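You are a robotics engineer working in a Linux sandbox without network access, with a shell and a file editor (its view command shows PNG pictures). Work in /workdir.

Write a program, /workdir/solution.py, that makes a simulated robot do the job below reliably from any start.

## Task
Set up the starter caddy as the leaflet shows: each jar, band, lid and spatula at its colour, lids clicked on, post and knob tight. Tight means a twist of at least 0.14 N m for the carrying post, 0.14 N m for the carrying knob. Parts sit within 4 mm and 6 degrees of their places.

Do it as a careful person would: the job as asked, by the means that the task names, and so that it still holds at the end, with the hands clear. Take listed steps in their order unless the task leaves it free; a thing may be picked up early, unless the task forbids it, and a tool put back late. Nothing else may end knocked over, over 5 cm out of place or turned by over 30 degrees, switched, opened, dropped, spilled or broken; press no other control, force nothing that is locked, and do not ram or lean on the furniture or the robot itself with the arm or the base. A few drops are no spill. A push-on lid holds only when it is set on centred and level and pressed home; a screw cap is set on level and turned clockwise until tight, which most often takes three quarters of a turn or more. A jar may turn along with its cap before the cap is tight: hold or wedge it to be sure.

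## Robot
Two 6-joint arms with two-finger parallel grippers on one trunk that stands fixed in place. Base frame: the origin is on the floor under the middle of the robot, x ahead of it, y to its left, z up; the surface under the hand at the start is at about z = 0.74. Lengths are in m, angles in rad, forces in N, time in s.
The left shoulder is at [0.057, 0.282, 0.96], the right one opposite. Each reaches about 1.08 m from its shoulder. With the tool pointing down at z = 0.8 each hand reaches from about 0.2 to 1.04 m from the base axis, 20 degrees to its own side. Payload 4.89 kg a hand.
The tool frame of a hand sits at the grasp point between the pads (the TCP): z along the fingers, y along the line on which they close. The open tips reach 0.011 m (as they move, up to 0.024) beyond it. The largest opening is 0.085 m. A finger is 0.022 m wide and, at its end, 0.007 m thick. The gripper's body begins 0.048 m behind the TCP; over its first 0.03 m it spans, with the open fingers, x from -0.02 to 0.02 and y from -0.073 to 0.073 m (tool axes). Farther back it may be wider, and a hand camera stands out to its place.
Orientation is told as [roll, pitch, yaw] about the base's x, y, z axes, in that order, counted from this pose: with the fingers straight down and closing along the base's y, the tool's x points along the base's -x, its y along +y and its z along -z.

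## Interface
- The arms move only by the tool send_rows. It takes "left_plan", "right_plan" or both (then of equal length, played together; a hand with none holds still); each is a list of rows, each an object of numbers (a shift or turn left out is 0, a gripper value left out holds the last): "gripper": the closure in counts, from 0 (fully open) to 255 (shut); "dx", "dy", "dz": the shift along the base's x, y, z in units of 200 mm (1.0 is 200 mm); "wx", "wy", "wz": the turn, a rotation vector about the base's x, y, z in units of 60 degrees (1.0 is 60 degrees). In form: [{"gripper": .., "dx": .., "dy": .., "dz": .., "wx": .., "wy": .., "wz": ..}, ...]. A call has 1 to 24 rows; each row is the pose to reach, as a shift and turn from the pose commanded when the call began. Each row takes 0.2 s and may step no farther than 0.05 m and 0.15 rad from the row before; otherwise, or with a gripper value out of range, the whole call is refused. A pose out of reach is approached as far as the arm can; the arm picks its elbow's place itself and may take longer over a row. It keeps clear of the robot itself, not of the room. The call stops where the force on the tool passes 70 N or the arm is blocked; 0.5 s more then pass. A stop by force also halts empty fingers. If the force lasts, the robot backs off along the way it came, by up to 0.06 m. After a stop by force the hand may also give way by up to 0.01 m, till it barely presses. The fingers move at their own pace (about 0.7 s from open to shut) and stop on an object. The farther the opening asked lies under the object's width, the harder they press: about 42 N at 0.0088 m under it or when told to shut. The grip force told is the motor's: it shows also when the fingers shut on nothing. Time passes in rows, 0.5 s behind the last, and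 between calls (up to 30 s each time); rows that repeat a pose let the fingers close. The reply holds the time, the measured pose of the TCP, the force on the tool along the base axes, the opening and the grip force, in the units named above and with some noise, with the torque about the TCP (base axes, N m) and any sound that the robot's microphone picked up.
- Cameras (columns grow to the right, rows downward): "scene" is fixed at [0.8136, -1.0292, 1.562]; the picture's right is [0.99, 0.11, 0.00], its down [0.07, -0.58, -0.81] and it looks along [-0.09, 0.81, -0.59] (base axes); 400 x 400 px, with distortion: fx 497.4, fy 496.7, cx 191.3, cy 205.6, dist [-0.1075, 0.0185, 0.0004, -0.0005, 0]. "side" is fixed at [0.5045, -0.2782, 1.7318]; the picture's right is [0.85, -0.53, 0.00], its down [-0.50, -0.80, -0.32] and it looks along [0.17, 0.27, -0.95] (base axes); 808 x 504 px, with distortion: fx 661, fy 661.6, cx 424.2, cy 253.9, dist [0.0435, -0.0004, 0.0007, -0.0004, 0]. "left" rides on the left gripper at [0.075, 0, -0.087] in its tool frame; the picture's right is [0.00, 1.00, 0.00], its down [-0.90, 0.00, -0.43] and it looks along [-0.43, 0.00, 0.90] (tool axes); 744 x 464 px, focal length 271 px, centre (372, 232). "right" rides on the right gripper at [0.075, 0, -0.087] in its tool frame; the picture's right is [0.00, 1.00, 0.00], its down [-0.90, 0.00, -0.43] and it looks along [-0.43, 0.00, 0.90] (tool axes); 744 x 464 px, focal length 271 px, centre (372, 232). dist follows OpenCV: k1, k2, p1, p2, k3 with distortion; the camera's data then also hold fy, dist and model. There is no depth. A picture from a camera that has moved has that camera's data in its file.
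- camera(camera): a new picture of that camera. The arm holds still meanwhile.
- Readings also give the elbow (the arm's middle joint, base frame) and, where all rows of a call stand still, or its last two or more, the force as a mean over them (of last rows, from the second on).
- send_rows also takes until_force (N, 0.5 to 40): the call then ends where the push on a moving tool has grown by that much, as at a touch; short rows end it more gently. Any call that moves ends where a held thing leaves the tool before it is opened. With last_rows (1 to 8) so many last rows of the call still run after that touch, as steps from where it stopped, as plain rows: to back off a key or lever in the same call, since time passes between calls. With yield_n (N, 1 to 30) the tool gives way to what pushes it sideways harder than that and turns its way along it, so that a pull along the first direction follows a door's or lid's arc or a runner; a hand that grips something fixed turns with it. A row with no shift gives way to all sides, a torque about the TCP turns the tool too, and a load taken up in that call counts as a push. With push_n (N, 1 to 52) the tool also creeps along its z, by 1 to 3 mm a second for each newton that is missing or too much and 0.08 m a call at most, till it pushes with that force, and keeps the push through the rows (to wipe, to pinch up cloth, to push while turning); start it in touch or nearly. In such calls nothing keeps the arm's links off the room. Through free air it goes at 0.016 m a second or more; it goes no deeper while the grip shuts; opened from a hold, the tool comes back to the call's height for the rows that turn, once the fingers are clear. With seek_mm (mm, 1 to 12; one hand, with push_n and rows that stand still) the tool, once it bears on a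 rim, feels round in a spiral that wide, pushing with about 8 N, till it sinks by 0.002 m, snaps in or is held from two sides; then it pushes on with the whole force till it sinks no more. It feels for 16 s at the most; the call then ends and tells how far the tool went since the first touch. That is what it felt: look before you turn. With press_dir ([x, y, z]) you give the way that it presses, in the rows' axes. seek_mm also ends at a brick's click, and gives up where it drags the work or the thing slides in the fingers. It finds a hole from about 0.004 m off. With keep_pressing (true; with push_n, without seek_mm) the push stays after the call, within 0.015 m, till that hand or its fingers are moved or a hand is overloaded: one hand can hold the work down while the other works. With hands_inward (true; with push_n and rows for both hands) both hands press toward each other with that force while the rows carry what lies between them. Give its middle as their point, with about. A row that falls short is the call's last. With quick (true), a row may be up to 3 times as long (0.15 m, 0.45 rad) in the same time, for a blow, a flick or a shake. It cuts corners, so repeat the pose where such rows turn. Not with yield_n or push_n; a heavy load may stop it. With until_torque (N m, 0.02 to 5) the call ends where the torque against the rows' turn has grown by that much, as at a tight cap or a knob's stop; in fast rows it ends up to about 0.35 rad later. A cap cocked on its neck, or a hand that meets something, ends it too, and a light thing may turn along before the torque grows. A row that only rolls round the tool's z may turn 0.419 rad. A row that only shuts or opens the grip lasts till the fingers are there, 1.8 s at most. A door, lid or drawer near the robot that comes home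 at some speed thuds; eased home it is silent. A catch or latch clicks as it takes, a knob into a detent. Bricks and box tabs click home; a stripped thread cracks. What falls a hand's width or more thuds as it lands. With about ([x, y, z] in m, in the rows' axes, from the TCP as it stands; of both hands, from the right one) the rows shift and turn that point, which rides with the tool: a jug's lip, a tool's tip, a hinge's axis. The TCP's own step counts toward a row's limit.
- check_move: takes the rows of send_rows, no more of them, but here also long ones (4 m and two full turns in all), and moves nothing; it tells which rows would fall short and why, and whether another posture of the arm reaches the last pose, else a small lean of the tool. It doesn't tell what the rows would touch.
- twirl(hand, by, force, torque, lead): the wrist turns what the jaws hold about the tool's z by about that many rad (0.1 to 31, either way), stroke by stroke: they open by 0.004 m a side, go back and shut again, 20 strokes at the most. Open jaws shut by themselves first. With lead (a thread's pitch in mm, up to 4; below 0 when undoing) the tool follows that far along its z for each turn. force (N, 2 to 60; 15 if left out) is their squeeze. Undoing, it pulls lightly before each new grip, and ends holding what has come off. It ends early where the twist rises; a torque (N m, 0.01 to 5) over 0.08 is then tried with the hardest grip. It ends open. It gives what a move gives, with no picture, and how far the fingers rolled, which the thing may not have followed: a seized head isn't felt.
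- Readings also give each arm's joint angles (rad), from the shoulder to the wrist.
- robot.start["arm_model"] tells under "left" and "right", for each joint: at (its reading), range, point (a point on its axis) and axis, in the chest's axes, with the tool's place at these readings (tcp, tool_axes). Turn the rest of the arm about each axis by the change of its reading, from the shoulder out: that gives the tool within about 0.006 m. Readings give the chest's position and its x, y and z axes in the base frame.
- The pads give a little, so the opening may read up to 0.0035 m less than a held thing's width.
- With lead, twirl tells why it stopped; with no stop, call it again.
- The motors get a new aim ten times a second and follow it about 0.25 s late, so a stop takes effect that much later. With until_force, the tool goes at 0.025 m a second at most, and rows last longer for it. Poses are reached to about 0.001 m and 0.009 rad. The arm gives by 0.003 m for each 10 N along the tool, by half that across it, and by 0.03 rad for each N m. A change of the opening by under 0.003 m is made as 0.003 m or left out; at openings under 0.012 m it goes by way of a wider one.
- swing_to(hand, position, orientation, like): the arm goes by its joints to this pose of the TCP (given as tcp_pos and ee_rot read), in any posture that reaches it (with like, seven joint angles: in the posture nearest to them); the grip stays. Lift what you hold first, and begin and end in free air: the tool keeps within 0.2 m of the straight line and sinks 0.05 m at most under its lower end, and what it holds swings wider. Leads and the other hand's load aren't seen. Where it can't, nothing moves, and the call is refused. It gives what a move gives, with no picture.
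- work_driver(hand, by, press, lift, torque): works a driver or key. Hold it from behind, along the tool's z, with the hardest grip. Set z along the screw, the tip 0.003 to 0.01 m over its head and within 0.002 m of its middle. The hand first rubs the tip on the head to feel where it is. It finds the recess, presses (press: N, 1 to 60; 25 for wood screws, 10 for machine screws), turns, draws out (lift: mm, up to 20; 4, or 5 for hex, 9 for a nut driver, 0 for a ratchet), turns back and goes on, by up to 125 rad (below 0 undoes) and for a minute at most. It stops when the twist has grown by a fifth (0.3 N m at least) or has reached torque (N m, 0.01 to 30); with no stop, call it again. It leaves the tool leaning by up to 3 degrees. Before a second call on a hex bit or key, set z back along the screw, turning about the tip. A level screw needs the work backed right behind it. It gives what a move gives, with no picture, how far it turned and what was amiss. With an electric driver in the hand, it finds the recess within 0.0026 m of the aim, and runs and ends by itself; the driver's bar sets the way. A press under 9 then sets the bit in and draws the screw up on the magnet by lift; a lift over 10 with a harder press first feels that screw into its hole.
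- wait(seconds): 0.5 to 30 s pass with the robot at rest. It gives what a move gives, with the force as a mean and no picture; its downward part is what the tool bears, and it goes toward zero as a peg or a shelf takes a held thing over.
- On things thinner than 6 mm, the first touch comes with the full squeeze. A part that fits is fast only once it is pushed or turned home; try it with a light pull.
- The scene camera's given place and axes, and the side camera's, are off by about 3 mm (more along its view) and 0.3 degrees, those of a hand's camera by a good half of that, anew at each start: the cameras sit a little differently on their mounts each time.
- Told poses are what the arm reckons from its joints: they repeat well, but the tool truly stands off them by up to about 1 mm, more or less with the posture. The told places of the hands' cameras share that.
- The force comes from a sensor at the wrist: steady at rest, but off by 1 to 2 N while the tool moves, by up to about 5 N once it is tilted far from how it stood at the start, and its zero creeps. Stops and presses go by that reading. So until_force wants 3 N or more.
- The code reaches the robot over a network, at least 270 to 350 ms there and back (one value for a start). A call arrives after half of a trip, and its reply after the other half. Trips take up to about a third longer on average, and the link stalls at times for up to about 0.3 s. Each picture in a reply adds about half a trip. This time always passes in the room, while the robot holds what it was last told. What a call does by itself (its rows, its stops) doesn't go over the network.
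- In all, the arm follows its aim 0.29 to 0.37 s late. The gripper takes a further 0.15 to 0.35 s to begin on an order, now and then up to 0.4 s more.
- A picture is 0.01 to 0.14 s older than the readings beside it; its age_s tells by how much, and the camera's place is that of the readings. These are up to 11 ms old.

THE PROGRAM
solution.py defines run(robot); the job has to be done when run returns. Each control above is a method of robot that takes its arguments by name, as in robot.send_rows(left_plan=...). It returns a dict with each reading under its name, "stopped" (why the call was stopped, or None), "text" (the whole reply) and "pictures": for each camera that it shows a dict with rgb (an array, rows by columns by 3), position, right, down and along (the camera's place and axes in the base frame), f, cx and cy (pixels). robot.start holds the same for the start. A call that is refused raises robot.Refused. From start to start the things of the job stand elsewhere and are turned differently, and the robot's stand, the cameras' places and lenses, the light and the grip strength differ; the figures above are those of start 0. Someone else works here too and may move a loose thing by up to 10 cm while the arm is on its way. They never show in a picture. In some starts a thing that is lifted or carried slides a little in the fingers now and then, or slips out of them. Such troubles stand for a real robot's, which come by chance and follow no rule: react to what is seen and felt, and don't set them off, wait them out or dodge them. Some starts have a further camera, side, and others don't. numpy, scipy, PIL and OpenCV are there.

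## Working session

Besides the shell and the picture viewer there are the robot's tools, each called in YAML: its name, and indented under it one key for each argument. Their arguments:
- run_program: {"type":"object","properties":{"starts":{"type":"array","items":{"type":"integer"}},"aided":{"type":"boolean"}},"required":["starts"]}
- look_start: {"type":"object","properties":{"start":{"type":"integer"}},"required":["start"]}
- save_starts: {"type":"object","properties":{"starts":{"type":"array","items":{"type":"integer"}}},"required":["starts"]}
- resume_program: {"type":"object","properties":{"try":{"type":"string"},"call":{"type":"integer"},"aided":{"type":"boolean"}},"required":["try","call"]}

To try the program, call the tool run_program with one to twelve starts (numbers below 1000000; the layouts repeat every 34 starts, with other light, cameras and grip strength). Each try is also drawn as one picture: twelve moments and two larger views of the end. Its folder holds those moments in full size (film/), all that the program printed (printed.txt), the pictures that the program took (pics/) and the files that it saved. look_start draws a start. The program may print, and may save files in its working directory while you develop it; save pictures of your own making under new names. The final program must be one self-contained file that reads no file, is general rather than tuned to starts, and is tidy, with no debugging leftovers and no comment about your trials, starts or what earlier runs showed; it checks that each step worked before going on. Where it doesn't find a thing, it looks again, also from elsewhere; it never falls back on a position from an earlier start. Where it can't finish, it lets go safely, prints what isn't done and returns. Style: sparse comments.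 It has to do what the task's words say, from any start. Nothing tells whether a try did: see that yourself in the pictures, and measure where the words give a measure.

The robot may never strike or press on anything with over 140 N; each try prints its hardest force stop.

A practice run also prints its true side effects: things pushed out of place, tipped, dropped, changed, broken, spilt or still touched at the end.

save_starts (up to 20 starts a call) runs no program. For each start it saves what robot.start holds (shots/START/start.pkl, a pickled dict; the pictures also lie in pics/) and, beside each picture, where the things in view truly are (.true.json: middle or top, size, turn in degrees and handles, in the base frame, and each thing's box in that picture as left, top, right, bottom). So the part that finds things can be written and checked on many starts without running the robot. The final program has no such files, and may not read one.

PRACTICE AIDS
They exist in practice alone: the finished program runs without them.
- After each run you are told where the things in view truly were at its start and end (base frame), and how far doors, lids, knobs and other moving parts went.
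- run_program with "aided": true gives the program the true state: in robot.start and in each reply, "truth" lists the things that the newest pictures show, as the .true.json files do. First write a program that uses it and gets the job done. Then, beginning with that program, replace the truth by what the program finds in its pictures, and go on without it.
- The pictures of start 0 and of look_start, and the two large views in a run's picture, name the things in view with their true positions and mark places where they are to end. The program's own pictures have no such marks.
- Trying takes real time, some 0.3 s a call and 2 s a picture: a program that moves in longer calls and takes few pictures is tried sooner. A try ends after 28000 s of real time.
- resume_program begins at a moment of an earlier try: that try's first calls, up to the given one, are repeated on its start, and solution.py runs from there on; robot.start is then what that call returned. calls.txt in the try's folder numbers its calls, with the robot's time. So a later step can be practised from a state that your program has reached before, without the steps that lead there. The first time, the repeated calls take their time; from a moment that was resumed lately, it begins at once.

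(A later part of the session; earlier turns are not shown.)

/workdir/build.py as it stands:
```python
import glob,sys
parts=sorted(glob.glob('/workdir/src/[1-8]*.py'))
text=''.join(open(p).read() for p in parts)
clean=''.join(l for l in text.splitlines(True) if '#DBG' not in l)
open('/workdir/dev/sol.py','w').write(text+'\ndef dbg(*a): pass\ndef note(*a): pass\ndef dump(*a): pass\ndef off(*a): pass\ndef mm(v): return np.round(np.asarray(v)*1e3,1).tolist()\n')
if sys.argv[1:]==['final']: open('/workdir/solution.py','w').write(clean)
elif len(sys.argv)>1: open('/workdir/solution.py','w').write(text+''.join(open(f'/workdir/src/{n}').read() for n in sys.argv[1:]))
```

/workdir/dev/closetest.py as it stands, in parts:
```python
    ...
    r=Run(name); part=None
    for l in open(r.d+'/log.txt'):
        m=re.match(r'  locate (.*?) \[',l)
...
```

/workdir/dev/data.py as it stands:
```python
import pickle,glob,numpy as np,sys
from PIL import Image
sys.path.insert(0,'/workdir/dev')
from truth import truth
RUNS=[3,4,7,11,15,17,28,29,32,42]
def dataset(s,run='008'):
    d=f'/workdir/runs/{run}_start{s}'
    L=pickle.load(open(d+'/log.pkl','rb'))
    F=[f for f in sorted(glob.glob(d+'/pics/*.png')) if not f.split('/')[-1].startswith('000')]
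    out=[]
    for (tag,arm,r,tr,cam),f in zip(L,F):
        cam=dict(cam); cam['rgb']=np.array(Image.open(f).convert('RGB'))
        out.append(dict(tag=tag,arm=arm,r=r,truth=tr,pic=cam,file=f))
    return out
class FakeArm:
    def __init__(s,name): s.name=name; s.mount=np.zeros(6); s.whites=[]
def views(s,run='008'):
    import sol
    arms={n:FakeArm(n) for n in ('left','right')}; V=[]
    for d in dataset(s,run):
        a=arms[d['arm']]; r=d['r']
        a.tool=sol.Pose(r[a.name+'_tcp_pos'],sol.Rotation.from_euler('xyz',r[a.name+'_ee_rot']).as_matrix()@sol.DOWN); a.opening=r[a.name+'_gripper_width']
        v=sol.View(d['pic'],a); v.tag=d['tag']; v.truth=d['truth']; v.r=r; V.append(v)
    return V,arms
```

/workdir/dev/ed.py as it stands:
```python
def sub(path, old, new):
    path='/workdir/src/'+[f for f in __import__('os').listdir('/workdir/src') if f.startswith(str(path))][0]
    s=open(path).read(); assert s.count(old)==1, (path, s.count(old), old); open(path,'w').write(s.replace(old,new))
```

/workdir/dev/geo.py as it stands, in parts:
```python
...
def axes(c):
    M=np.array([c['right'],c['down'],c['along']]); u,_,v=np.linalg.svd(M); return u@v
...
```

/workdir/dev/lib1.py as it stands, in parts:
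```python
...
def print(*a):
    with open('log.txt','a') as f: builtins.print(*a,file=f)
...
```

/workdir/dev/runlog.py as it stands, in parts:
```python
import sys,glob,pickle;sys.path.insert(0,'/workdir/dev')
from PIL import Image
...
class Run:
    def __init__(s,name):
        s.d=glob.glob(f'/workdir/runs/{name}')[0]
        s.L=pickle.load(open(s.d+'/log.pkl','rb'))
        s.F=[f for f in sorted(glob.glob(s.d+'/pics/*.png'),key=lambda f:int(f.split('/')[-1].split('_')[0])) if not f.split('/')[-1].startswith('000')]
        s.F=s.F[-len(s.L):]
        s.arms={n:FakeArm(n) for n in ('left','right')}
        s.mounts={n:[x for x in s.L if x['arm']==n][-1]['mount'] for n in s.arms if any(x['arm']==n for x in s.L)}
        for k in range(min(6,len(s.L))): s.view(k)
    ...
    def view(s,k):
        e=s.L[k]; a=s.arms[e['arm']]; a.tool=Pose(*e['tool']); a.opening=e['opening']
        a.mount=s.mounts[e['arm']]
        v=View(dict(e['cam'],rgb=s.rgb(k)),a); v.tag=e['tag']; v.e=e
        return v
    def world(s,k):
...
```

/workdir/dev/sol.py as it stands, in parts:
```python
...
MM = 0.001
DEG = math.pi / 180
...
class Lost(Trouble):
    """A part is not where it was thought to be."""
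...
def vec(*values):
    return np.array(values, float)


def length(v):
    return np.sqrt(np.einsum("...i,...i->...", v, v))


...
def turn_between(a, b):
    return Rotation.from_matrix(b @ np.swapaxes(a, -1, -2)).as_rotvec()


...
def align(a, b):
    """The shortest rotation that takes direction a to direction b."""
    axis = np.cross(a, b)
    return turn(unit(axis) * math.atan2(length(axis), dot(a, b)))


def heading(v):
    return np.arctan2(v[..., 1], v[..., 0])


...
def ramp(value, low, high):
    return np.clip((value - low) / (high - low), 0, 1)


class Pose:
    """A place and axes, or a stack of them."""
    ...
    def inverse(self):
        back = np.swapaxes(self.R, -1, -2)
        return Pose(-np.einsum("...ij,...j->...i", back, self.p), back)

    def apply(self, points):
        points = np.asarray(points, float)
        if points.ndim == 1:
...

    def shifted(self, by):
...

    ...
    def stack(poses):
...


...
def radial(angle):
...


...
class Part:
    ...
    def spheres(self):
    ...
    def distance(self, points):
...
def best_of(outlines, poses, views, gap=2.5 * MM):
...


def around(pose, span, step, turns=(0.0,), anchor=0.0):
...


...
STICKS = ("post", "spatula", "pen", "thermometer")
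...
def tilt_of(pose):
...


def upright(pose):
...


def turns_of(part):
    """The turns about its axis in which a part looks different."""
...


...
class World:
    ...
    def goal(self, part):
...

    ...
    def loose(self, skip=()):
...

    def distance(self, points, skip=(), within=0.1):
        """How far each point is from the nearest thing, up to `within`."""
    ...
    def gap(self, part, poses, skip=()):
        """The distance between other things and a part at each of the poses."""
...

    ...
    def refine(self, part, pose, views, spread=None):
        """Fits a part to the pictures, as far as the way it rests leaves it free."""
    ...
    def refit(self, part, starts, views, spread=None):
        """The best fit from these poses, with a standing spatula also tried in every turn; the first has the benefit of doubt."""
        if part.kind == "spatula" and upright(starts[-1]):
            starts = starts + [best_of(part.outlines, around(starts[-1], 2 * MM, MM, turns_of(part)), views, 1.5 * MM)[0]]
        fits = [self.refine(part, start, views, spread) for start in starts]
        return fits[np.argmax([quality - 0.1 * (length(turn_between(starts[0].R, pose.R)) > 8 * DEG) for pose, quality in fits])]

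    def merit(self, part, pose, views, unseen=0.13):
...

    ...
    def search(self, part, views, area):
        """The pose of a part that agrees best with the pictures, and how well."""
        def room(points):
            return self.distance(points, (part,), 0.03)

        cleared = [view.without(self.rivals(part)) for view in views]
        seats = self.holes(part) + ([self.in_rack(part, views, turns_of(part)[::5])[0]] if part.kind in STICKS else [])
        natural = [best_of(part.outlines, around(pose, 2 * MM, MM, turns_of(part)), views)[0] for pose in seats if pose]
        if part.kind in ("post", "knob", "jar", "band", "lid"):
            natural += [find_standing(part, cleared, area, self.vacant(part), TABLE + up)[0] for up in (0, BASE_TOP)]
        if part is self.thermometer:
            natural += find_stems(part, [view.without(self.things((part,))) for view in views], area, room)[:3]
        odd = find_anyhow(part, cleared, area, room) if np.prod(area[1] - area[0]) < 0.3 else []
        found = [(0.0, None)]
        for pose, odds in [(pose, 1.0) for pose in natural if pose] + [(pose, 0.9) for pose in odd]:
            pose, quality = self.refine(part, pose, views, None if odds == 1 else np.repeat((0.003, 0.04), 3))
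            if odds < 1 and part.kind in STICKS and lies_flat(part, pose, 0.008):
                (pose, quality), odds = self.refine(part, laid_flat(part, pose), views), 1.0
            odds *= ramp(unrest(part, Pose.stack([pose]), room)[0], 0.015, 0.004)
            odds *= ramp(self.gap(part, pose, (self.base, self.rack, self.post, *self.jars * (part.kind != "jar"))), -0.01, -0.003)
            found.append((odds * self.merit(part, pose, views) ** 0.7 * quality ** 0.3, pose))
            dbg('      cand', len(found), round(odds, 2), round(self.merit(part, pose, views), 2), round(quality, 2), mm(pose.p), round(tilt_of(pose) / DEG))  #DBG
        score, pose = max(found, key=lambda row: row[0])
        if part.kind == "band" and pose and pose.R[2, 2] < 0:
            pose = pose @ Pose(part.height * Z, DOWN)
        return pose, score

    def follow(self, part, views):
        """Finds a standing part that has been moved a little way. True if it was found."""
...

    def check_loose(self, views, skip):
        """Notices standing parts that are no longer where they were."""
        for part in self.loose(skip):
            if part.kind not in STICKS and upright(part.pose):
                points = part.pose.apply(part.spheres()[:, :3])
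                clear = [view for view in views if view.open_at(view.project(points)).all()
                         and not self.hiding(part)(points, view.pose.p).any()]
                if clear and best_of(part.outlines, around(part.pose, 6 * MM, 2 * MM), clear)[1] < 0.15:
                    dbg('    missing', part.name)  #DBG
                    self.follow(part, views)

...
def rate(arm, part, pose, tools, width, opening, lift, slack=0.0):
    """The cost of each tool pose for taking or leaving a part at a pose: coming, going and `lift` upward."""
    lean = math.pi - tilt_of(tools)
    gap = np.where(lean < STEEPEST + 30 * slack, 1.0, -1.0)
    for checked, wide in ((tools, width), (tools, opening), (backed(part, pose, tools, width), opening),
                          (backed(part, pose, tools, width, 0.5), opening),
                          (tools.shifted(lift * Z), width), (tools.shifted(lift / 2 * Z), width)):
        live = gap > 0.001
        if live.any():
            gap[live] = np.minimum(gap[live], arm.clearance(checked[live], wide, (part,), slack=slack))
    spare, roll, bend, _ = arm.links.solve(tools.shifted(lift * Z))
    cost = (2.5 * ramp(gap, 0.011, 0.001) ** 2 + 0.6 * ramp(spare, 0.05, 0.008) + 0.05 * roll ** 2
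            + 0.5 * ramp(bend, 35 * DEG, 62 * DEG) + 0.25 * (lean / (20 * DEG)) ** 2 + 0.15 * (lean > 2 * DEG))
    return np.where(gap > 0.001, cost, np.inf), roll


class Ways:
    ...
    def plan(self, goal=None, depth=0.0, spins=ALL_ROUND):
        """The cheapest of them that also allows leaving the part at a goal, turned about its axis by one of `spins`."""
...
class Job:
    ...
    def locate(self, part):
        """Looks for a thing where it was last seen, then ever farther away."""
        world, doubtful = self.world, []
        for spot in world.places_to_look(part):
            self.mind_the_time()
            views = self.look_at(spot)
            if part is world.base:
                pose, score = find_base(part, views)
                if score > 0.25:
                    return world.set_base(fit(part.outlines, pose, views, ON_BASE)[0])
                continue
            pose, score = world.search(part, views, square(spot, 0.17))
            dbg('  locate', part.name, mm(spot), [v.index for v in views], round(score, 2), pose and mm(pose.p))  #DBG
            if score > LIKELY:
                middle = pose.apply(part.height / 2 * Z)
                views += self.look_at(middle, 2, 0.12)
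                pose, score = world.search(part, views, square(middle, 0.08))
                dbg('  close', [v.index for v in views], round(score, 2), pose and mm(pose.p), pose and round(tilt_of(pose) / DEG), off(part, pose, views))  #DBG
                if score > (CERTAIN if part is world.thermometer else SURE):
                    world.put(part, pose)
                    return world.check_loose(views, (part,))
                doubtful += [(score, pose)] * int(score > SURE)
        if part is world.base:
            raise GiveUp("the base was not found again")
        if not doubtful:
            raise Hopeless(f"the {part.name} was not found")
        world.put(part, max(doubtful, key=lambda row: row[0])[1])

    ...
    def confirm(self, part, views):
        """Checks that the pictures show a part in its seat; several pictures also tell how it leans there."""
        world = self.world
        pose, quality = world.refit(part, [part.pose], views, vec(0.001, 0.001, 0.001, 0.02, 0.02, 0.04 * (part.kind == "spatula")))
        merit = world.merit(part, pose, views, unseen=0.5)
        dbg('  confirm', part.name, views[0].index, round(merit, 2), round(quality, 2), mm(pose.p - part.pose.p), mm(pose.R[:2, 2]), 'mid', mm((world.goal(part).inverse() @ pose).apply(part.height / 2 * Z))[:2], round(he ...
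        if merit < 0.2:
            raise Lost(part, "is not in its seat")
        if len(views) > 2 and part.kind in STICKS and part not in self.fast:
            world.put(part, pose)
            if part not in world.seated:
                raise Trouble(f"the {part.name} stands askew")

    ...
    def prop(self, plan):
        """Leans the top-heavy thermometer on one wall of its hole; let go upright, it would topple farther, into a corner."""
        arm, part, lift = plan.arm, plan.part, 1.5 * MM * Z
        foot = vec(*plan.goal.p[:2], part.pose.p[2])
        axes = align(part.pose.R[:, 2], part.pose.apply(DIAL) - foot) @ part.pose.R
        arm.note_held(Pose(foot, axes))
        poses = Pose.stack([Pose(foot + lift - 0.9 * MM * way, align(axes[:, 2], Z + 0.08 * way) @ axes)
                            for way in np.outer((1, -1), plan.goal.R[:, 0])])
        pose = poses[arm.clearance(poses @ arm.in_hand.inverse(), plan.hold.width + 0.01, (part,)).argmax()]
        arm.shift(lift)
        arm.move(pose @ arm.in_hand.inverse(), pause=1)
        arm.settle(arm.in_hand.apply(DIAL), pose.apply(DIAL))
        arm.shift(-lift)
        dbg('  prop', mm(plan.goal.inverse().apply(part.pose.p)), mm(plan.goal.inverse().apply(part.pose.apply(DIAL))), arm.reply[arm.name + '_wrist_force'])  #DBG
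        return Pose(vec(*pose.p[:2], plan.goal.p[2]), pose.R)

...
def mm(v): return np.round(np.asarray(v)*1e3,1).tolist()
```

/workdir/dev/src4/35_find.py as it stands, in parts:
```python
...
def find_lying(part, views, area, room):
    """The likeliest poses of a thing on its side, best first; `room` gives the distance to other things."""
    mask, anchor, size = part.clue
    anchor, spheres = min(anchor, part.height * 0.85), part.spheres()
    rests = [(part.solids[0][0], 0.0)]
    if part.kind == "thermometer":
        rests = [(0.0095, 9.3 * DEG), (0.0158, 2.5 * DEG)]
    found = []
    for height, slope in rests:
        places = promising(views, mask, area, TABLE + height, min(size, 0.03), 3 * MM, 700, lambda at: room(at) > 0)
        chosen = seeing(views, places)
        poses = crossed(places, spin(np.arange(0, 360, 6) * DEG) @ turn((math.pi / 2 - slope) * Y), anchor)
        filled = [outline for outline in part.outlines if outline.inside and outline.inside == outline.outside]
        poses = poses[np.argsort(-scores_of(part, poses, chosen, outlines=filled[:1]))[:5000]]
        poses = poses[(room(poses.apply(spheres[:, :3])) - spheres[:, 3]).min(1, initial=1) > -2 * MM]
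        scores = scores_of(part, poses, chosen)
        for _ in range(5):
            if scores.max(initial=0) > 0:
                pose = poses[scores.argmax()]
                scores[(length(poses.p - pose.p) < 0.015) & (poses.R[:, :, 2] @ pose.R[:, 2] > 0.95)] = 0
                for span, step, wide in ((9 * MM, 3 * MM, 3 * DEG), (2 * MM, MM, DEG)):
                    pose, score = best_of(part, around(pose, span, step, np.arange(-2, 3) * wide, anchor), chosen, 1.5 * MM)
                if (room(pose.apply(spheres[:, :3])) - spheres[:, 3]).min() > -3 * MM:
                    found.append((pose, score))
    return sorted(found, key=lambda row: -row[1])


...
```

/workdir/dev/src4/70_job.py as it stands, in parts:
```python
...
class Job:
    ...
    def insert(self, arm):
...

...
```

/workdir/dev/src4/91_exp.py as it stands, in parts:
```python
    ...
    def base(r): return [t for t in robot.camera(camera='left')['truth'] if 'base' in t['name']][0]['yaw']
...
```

```bash
cd /workdir && cat > /tmp/e5.py <<'E'
import sys; sys.path.insert(0,'dev')
from ed import sub
sub(40, '''        """The best fit from these poses, with a standing spatula also tried in every turn; the first has the benefit of doubt."""
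        if part.kind == "spatula" and upright(starts[-1]):
            starts = starts + [best_of(part.outlines, around(starts[-1], 2 * MM, MM, turns_of(part)), views, 1.5 * MM)[0]]
        fits = [self.refine(part, start, views, spread) for start in starts]
        return fits[np.argmax([quality - 0.1 * (length(turn_between(starts[0].R, pose.R)) > 8 * DEG) for pose, quality in fits])]
''', '''        """The best fit from these poses and from those that could be mistaken for the last."""
        last = starts[-1]
        if part.kind in STICKS and not upright(last):
            starts = starts + [last.shifted(by * MM * radial(heading(last.R[:, 2]))) for by in (-10, -5, 5, 10)]
        elif part.kind == "spatula":
            starts = starts + [best_of(part.outlines, around(last, 2 * MM, MM, turns_of(part)), views, 1.5 * MM)[0]]
        elif part is self.thermometer:
            ways = np.array(list(itertools.product((-1, 0, 1), (-1, 0, 1), (0,)))) @ self.base.pose.R.T
            starts = starts + [Pose(last.p, align(last.R[:, 2], Z + 0.085 * way) @ last.R) for way in ways]
        fits = [self.refine(part, start, views, spread) for start in starts]
        return max(fits, key=lambda row: row[1] - 0.1 * (abs(turn_between(starts[0].R, row[0].R)[2]) > 8 * DEG))
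''')
sub(40, '''        if part.kind == "band" and pose and pose.R[2, 2] < 0:''', '''        if part.kind in STICKS and pose and not upright(pose):
            pose = self.refit(part, [pose], views)[0]
        if part.kind == "band" and pose and pose.R[2, 2] < 0:''')
sub(40, '''            odds *= ramp(self.gap(part, pose, (self.base, self.rack, self.post, *self.jars * (part.kind != "jar"))), -0.01, -0.003)
''', '''            odds *= ramp(self.gap(part, pose, may_overlap), -0.01, -0.003)
''')
sub(40, '''        found = [(0.0, None)]
''', '''        # Loose parts may have been knocked aside, so they rule out a place only if they could be taken for this one.
        may_overlap = [self.base, self.rack, self.post] + self.jars * (part.kind != "jar")
        may_overlap += [other for other in self.loose() if part.colour and other.colour != part.colour]
        found = [(0.0, None)]
''')
sub(40, '''            if part.kind not in STICKS and upright(part.pose):
                points = part.pose.apply(part.spheres()[:, :3])
''', '''            if part.kind not in STICKS and upright(part.pose):
                points = part.pose.apply(part.spheres()[:, :3])
                if not upright(found.pose) and found.distance(points).min() < 0.03:
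                    self.follow(part, views)
                    continue
''')
sub(40, '''    def check_loose(self, views, skip):
        """Notices standing parts that are no longer where they were."""
        for part in self.loose(skip):''', '''    def check_loose(self, views, found):
        """Notices standing parts that are no longer where they were, or that the part just found has fallen against."""
        for part in self.loose((found,)):''')
sub(70, 'return world.check_loose(views, (part,))', 'return world.check_loose(views, part)')
sub(70, '        world.check_loose(views, (part,))', '        world.check_loose(views, part)')
sub(70, '''        poses = Pose.stack([Pose(foot + lift - 0.9 * MM * way, align(axes[:, 2], Z + 0.08 * way) @ axes)
                            for way in np.outer((1, -1), plan.goal.R[:, 0])])
''', '''        # The dial's place is known best from pad to pad, so the lean goes across that line.
        across = plan.goal.R[:, np.abs(arm.tool.R[:, 1] @ plan.goal.R[:, :2]).argmin()]
        poses = Pose.stack([Pose(foot + lift - 0.9 * MM * way, align(axes[:, 2], Z + 0.08 * way) @ axes) for way in (across, -across)])
''')
sub(60, '''    return np.where(gap > 0.001, cost, np.inf), roll
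''', '''    if part.kind == "thermometer":
        cost += 0.8 * upright(pose) * np.abs(np.sin(2 * heading(tools.R[..., 1] @ arm.world.base.pose.R)))
    return np.where(gap > 0.001, cost, np.inf), roll
''')
sub(70, '''        if merit < 0.2:
            raise Lost(part, "is not in its seat")
        if len(views) > 2 and part.kind in STICKS and part not in self.fast:
''', '''        thorough = len(views) > 2 and part.kind in STICKS and part not in self.fast
        if merit < 0.2 or (thorough and quality < 0.42):
            raise Lost(part, "is not in its seat")
        if thorough:
''')
E
python /tmp/e5.py && python build.py && cat > dev/insptest.py <<'E'
import sys,re,time;sys.path.insert(0,'/workdir/dev')
from runlog import *
for d in [d for p in sys.argv[1:] for d in sorted(glob.glob('/workdir/runs/'+p))]:
    if not glob.glob(d+'/log.pkl'): continue
    r=Run(d.split('/')[-1]); 
    for l in open(r.d+'/log.txt'):
        m=re.match(r'  confirm thermometer (\d+) (\S+) (\S+) .* mid (\[.*?\])',l)
        if not m: continue
        k=int(m.group(1)); ks=[k]
        if r.L[k]['tag']=='look':
            while len(ks)<4 and ks[-1]+1<len(r.L) and r.L[ks[-1]+1]['tag']=='look': ks.append(ks[-1]+1)
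        V=[r.view(j) for j in ks]; W=r.world(ks[-1]); p=W.thermometer; t=time.time()
        f,q=W.refit(p,[p.pose],V,vec(.001,.001,.001,.02,.02,0))
        T=[x for v in V for x in v.e['truth'] or [] if 'thermo' in x['name']]; B=[x for v in V for x in v.e['truth'] or [] if 'base' in x['name']]
        tr=''
        if T and B: tr=mm((np.array(T[0]['centre'])-B[0]['centre'])@W.base.pose.R-(0,-.062,0))[:2],T[0]['tilt']
        others=[round(W.refit(o,[o.pose],V,vec(.001,.001,.001,.02,.02,.04*(o.kind=='spatula')))[1],2) for o in W.spatulas+[W.pen] if o in W.seated] if len(V)>2 else ''
        print(d[-11:].replace('start',''),k,len(V),'old',m.group(3),m.group(4),'| new q',round(q,2),'m',round(W.merit(p,f,V,.5),2),mm((W.goal(p).inverse()@f).apply(.055*Z))[:2],round(tilt_of(f)/DEG,1),'true',tr,*others,flush=True)
E
python dev/insptest.py '022*' > /tmp/i1.txt & python dev/insptest.py '019*' > /tmp/i2.txt; wait; cat /tmp/i1.txt /tmp/i2.txt
```

```text
22_110 169 1 old 0.8 [-3.7, 0.4] | new q 0.76 m 0.78 [-4.1, 0.6] 5.1 true 
22_110 170 4 old 0.76 [-3.4, 0.4] | new q 0.76 m 0.88 [-3.2, 0.0] 4.8 true  0.82 0.86 0.76 0.85 0.74
22_111 118 1 old 0.76 [3.7, 0.0] | new q 0.78 m 0.91 [3.4, 0.3] 5.0 true 
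22_111 119 4 old 0.73 [3.6, 0.4] | new q 0.72 m 0.88 [3.7, 0.1] 5.0 true  0.87 0.89 0.81 0.8 0.88
22_112 124 1 old 0.78 [3.8, -0.1] | new q 0.81 m 0.85 [3.9, 0.1] 4.4 true 
22_112 125 4 old 0.74 [4.1, -0.3] | new q 0.74 m 0.93 [3.7, -0.3] 4.5 true  0.82 0.87 0.77 0.92 0.79
22_113 123 1 old 0.85 [-4.0, 0.4] | new q 0.83 m 0.88 [-3.8, 0.4] 4.6 true 
22_113 124 4 old 0.79 [-3.4, -0.5] | new q 0.77 m 0.91 [-3.6, -0.3] 4.8 true  0.87 0.85 0.83 0.85 0.86
22_115 120 1 old 0.86 [3.8, 0.1] | new q 0.91 m 0.88 [3.8, 0.1] 5.1 true 
22_115 121 4 old 0.68 [3.7, 0.0] | new q 0.7 m 0.83 [3.6, 0.2] 5.2 true  0.78 0.89 0.84 0.87 0.82
22_117 171 1 old 0.74 [3.4, 1.2] | new q 0.8 m 0.87 [3.2, 4.6] 6.9 true 
22_117 172 4 old 0.48 [4.2, 0.3] | new q 0.76 m 0.86 [3.5, 4.0] 6.9 true  0.79 0.84 0.83 0.8 0.81
22_117 181 4 old 0.41 [4.7, 0.5] | new q 0.81 m 0.85 [3.7, 3.1] 7.0 true  0.96 0.87 0.88 0.84 0.74
22_118 221 4 old 0.29 [-0.8, -0.9] | new q 0.33 m 0.49 [-5.8, 4.2] 7.0 true  0.92 0.88 0.9 0.78 0.78
22_121 128 1 old 0.57 [4.3, -1.0] | new q 0.72 m 0.86 [2.0, -4.7] 6.6 true 
22_121 129 4 old 0.44 [2.5, -1.4] | new q 0.74 m 0.88 [2.6, -3.4] 6.5 true  0.89 0.9 0.81 0.82 0.92
22_123 185 1 old 0.69 [-3.4, -0.3] | new q 0.72 m 0.81 [-3.5, -0.3] 5.3 true 
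22_123 186 4 old 0.7 [-3.6, 0.1] | new q 0.68 m 0.88 [-3.6, 0.3] 5.2 true  0.77 0.91 0.79 0.83 0.85
22_123 231 4 old 0.67 [-3.4, 0.4] | new q 0.66 m 0.86 [-3.4, 0.3] 5.6 true  0.76 0.86 0.79 0.81 0.83
22_123 235 4 old 0.69 [-3.5, 0.2] | new q 0.68 m 0.88 [-3.6, 0.2] 5.3 true  0.75 0.89 0.79 0.79 0.84
22_125 117 1 old 0.77 [-2.9, -0.4] | new q 0.77 m 0.78 [-3.0, -0.3] 5.0 true 
22_125 118 4 old 0.72 [-3.2, -0.8] | new q 0.74 m 0.89 [-3.3, -0.8] 5.5 true  0.76 0.87 0.84 0.82 0.84
22_127 126 1 old 0.79 [-4.0, -0.1] | new q 0.71 m 0.79 [-3.8, 0.4] 5.0 true 
22_127 127 4 old 0.75 [-4.0, -0.3] | new q 0.73 m 0.87 [-4.5, -0.6] 5.3 true  0.84 0.93 0.83 0.9 0.76
22_132 118 1 old 0.65 [-3.6, -0.2] | new q 0.65 m 0.8 [-3.5, -0.2] 5.2 true 
22_132 119 4 old 0.7 [-3.8, -0.6] | new q 0.72 m 0.88 [-3.7, -0.5] 5.3 true  0.81 0.87 0.78 0.76 0.89
019_39 141 1 old 0.77 [-3.8, 0.2] | new q 0.83 m 0.87 [-3.5, 0.6] 5.2 true ([-3.9, 1.2], 6)
019_39 142 4 old 0.72 [-4.2, 1.8] | new q 0.72 m 0.91 [-4.6, 1.4] 5.6 true ([-3.9, 1.2], 6) 0.73 0.85 0.81 0.82 0.82
019_39 150 1 old 0.69 [4.5, 0.0] | new q 0.73 m 0.79 [4.5, 0.2] 5.5 true ([3.8, -0.9], 6)
019_39 151 4 old 0.69 [4.1, 0.0] | new q 0.69 m 0.91 [4.0, 0.1] 5.5 true ([3.8, -0.9], 6) 0.75 0.83 0.83 0.81 0.82
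019_39 159 1 old 0.72 [-3.3, -1.0] | new q 0.72 m 0.78 [-3.4, -1.0] 5.3 true ([-4.0, -1.7], 6)
019_39 160 4 old 0.74 [-4.0, -0.8] | new q 0.73 m 0.91 [-4.1, -0.7] 5.9 true ([-4.0, -1.7], 6) 0.71 0.84 0.83 0.82 0.81
019_50 153 1 old 0.85 [-3.4, -0.1] | new q 0.81 m 0.85 [-3.2, -0.1] 4.5 true ([-3.6, -0.3], 5)
019_50 154 4 old 0.73 [-3.3, -0.1] | new q 0.71 m 0.85 [-3.0, 0.1] 4.8 true ([-3.6, -0.3], 5) 0.84 0.9 0.77 0.77 0.82
019_50 200 4 old 0.68 [-3.1, -0.1] | new q 0.68 m 0.81 [-3.2, -0.1] 5.1 true ([-3.5, -0.3], 5) 0.85 0.89 0.76 0.75 0.84
019_50 247 4 old 0.71 [-3.1, 0.1] | new q 0.71 m 0.86 [-3.0, 0.1] 5.0 true ([-3.5, -0.3], 5) 0.85 0.9 0.76 0.78 0.8
019_52 190 1 old 0.8 [3.5, -1.2] | new q 0.76 m 0.82 [3.6, -0.9] 4.8 true ([3.1, -1.2], 5)
019_52 191 4 old 0.73 [3.6, -1.3] | new q 0.72 m 0.88 [3.5, -0.9] 4.9 true ([3.1, -1.2], 5) 0.87 0.88 0.83 0.81 0.82
019_59 250 1 old 0.79 [3.6, -0.6] | new q 0.75 m 0.84 [3.3, -0.3] 4.8 true ([4.7, -0.1], 5)
019_59 251 4 old 0.7 [3.9, -0.3] | new q 0.66 m 0.89 [4.1, -0.3] 4.6 true ([4.7, -0.1], 5) 0.86 0.84 0.8 0.85
019_59 255 4 old 0.67 [4.1, -0.3] | new q 0.67 m 0.87 [4.0, -0.3] 4.5 true ([4.7, -0.1], 5) 0.85 0.83 0.79 0.82
019_59 263 1 old 0.69 [3.5, -0.2] | new q 0.73 m 0.83 [3.5, -0.4] 4.5 true ([4.6, -0.1], 5)
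019_59 264 4 old 0.68 [3.9, -0.5] | new q 0.65 m 0.87 [4.0, -0.5] 4.5 true ([4.7, -0.1], 5) 0.83 0.85 0.81 0.84
019_60 131 1 old 0.86 [-3.7, -0.7] | new q 0.84 m 0.88 [-3.8, -0.5] 5.5 true ([-4.3, -1.1], 6)
019_60 132 4 old 0.69 [-3.6, -1.7] | new q 0.69 m 0.88 [-3.7, -1.4] 5.6 true ([-4.3, -1.1], 6) 0.77 0.86 0.78 0.87 0.87
019_67 140 1 old 0.71 [4.4, 2.2] | new q 0.77 m 0.89 [4.5, 3.1] 6.6 true ([3.9, 3.4], 6)
019_67 141 4 old 0.44 [4.1, 1.4] | new q 0.74 m 0.9 [4.1, 2.4] 6.8 true ([3.9, 3.4], 6) 0.82 0.9 0.87 0.82 0.86
019_67 152 1 old 0.7 [4.4, -0.0] | new q 0.69 m 0.82 [4.5, -0.3] 5.4 true ([4.1, 0.6], 6)
019_67 153 4 old 0.74 [4.2, 0.0] | new q 0.73 m 0.9 [3.9, 0.0] 5.7 true ([4.1, 0.6], 6) 0.82 0.89 0.87 0.8 0.83
019_67 161 1 old 0.65 [-3.6, -0.2] | new q 0.67 m 0.75 [-3.9, 0.0] 5.3 true ([-3.7, 0.5], 6)
019_67 162 4 old 0.69 [-4.2, -0.3] | new q 0.69 m 0.87 [-4.4, -0.5] 5.0 true ([-3.7, 0.5], 6) 0.82 0.87 0.88 0.82 0.76
019_71 154 1 old 0.84 [4.3, 0.6] | new q 0.82 m 0.85 [4.4, 0.7] 5.5 true ([3.7, 0.6], 6)
019_71 155 4 old 0.75 [3.9, 0.2] | new q 0.76 m 0.84 [3.8, 0.2] 5.7 true ([3.7, 0.6], 6) 0.91 0.83 0.83 0.78 0.76
019_72 135 1 old 0.87 [4.0, -0.0] | new q 0.91 m 0.82 [4.1, 0.1] 5.1 true ([4.5, -0.2], 6)
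019_72 136 4 old 0.67 [4.4, 0.1] | new q 0.65 m 0.87 [4.7, 0.4] 5.3 true ([4.5, -0.2], 6) 0.73 0.84 0.73 0.75 0.75
019_72 144 1 old 0.73 [4.0, -0.8] | new q 0.76 m 0.79 [4.1, -0.7] 5.1 true ([3.8, -0.9], 5)
019_72 145 4 old 0.69 [4.5, -1.1] | new q 0.66 m 0.87 [4.4, -1.1] 5.1 true ([3.8, -0.9], 5) 0.72 0.85 0.73 0.76 0.79
019_72 153 1 old 0.72 [-3.6, -0.7] | new q 0.72 m 0.83 [-3.7, -0.4] 5.5 true ([-4.0, -0.2], 5)
019_72 154 4 old 0.68 [-3.9, -0.7] | new q 0.66 m 0.87 [-3.9, -0.8] 5.3 true ([-4.0, -0.2], 5) 0.73 0.83 0.75 0.79 0.8
019_79 518 1 old 0.76 [-3.2, 0.5] | new q 0.77 m 0.85 [-3.2, 0.1] 4.8 true ([-3.5, 1.1], 5)
019_79 519 4 old 0.74 [-3.4, -0.2] | new q 0.74 m 0.92 [-3.7, 0.8] 4.9 true ([-3.5, 1.1], 5) 0.83 0.77 0.82 0.88
019_79 671 4 old 0.76 [-3.3, -0.4] | new q 0.75 m 0.9 [-3.5, -0.1] 4.7 true ([-3.6, 0.1], 5) 0.84 0.81 0.8 0.89
019_79 819 4 old 0.73 [-3.2, -0.3] | new q 0.72 m 0.88 [-3.5, -0.1] 5.0 true ([-3.6, 0.1], 5) 0.84 0.8 0.83 0.91
019_96 128 1 old 0.9 [-3.8, 0.2] | new q 0.84 m 0.89 [-3.6, 0.1] 4.7 true ([-3.3, 0.5], 5)
019_96 129 4 old 0.77 [-3.8, 0.2] | new q 0.78 m 0.87 [-3.4, 0.5] 4.7 true ([-3.3, 0.5], 5) 0.88 0.9 0.84 0.82 0.83
```

```bash
cd /workdir; wc -l src/*.py; ls dev runs | head -100
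```

```text
   201 src/10_base.py
   116 src/20_view.py
   226 src/25_outline.py
   158 src/30_parts.py
   255 src/35_find.py
   321 src/40_world.py
   208 src/50_arm.py
   170 src/60_grasp.py
   487 src/70_job.py
    49 src/90_debug.py
    13 src/91_exp.py
    19 src/92_state.py
  2223 total
dev:
closetest.py
colstat.py
data.py
ed.py
geo.py
holdcache.py
holdpics.py
holdstat.py
insptest.py
lib0.py
lib1.py
losttest.py
mont.py
mosaic.py
plantest.py
racktest.py
refittest.py
resume.py
resume0.py
runlog.py
shapefit.py
show.py
sol.py
spstat.py
src4
sumlog.py
thhold.py
thhold2.py
thtest.py
thtest2.py
truth.py
wd.py

runs:
003_start0
004_start2
005_start12
007_start0
008_start11
008_start15
008_start17
008_start28
008_start29
008_start3
008_start32
008_start4
008_start42
008_start7
009_start29
010_start1
010_start2
010_start29
010_start5
011_start2
012_start12
012_start2
012_start6
013_start35
013_start37
013_start38
013_start43
013_start48
013_start54
013_start56
013_start58
013_start61
013_start65
013_start66
013_start68
014_start35
015_start35
015_start37
016_start35
017_start35
018_start35
019_start39
019_start50
019_start52
019_start53
019_start59
019_start60
019_start67
019_start71
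019_start72
019_start76
019_start79
019_start96
020_start53
021_start59
022_start110
022_start111
022_start112
022_start113
022_start115
022_start117
022_start118
022_start121
022_start123
```

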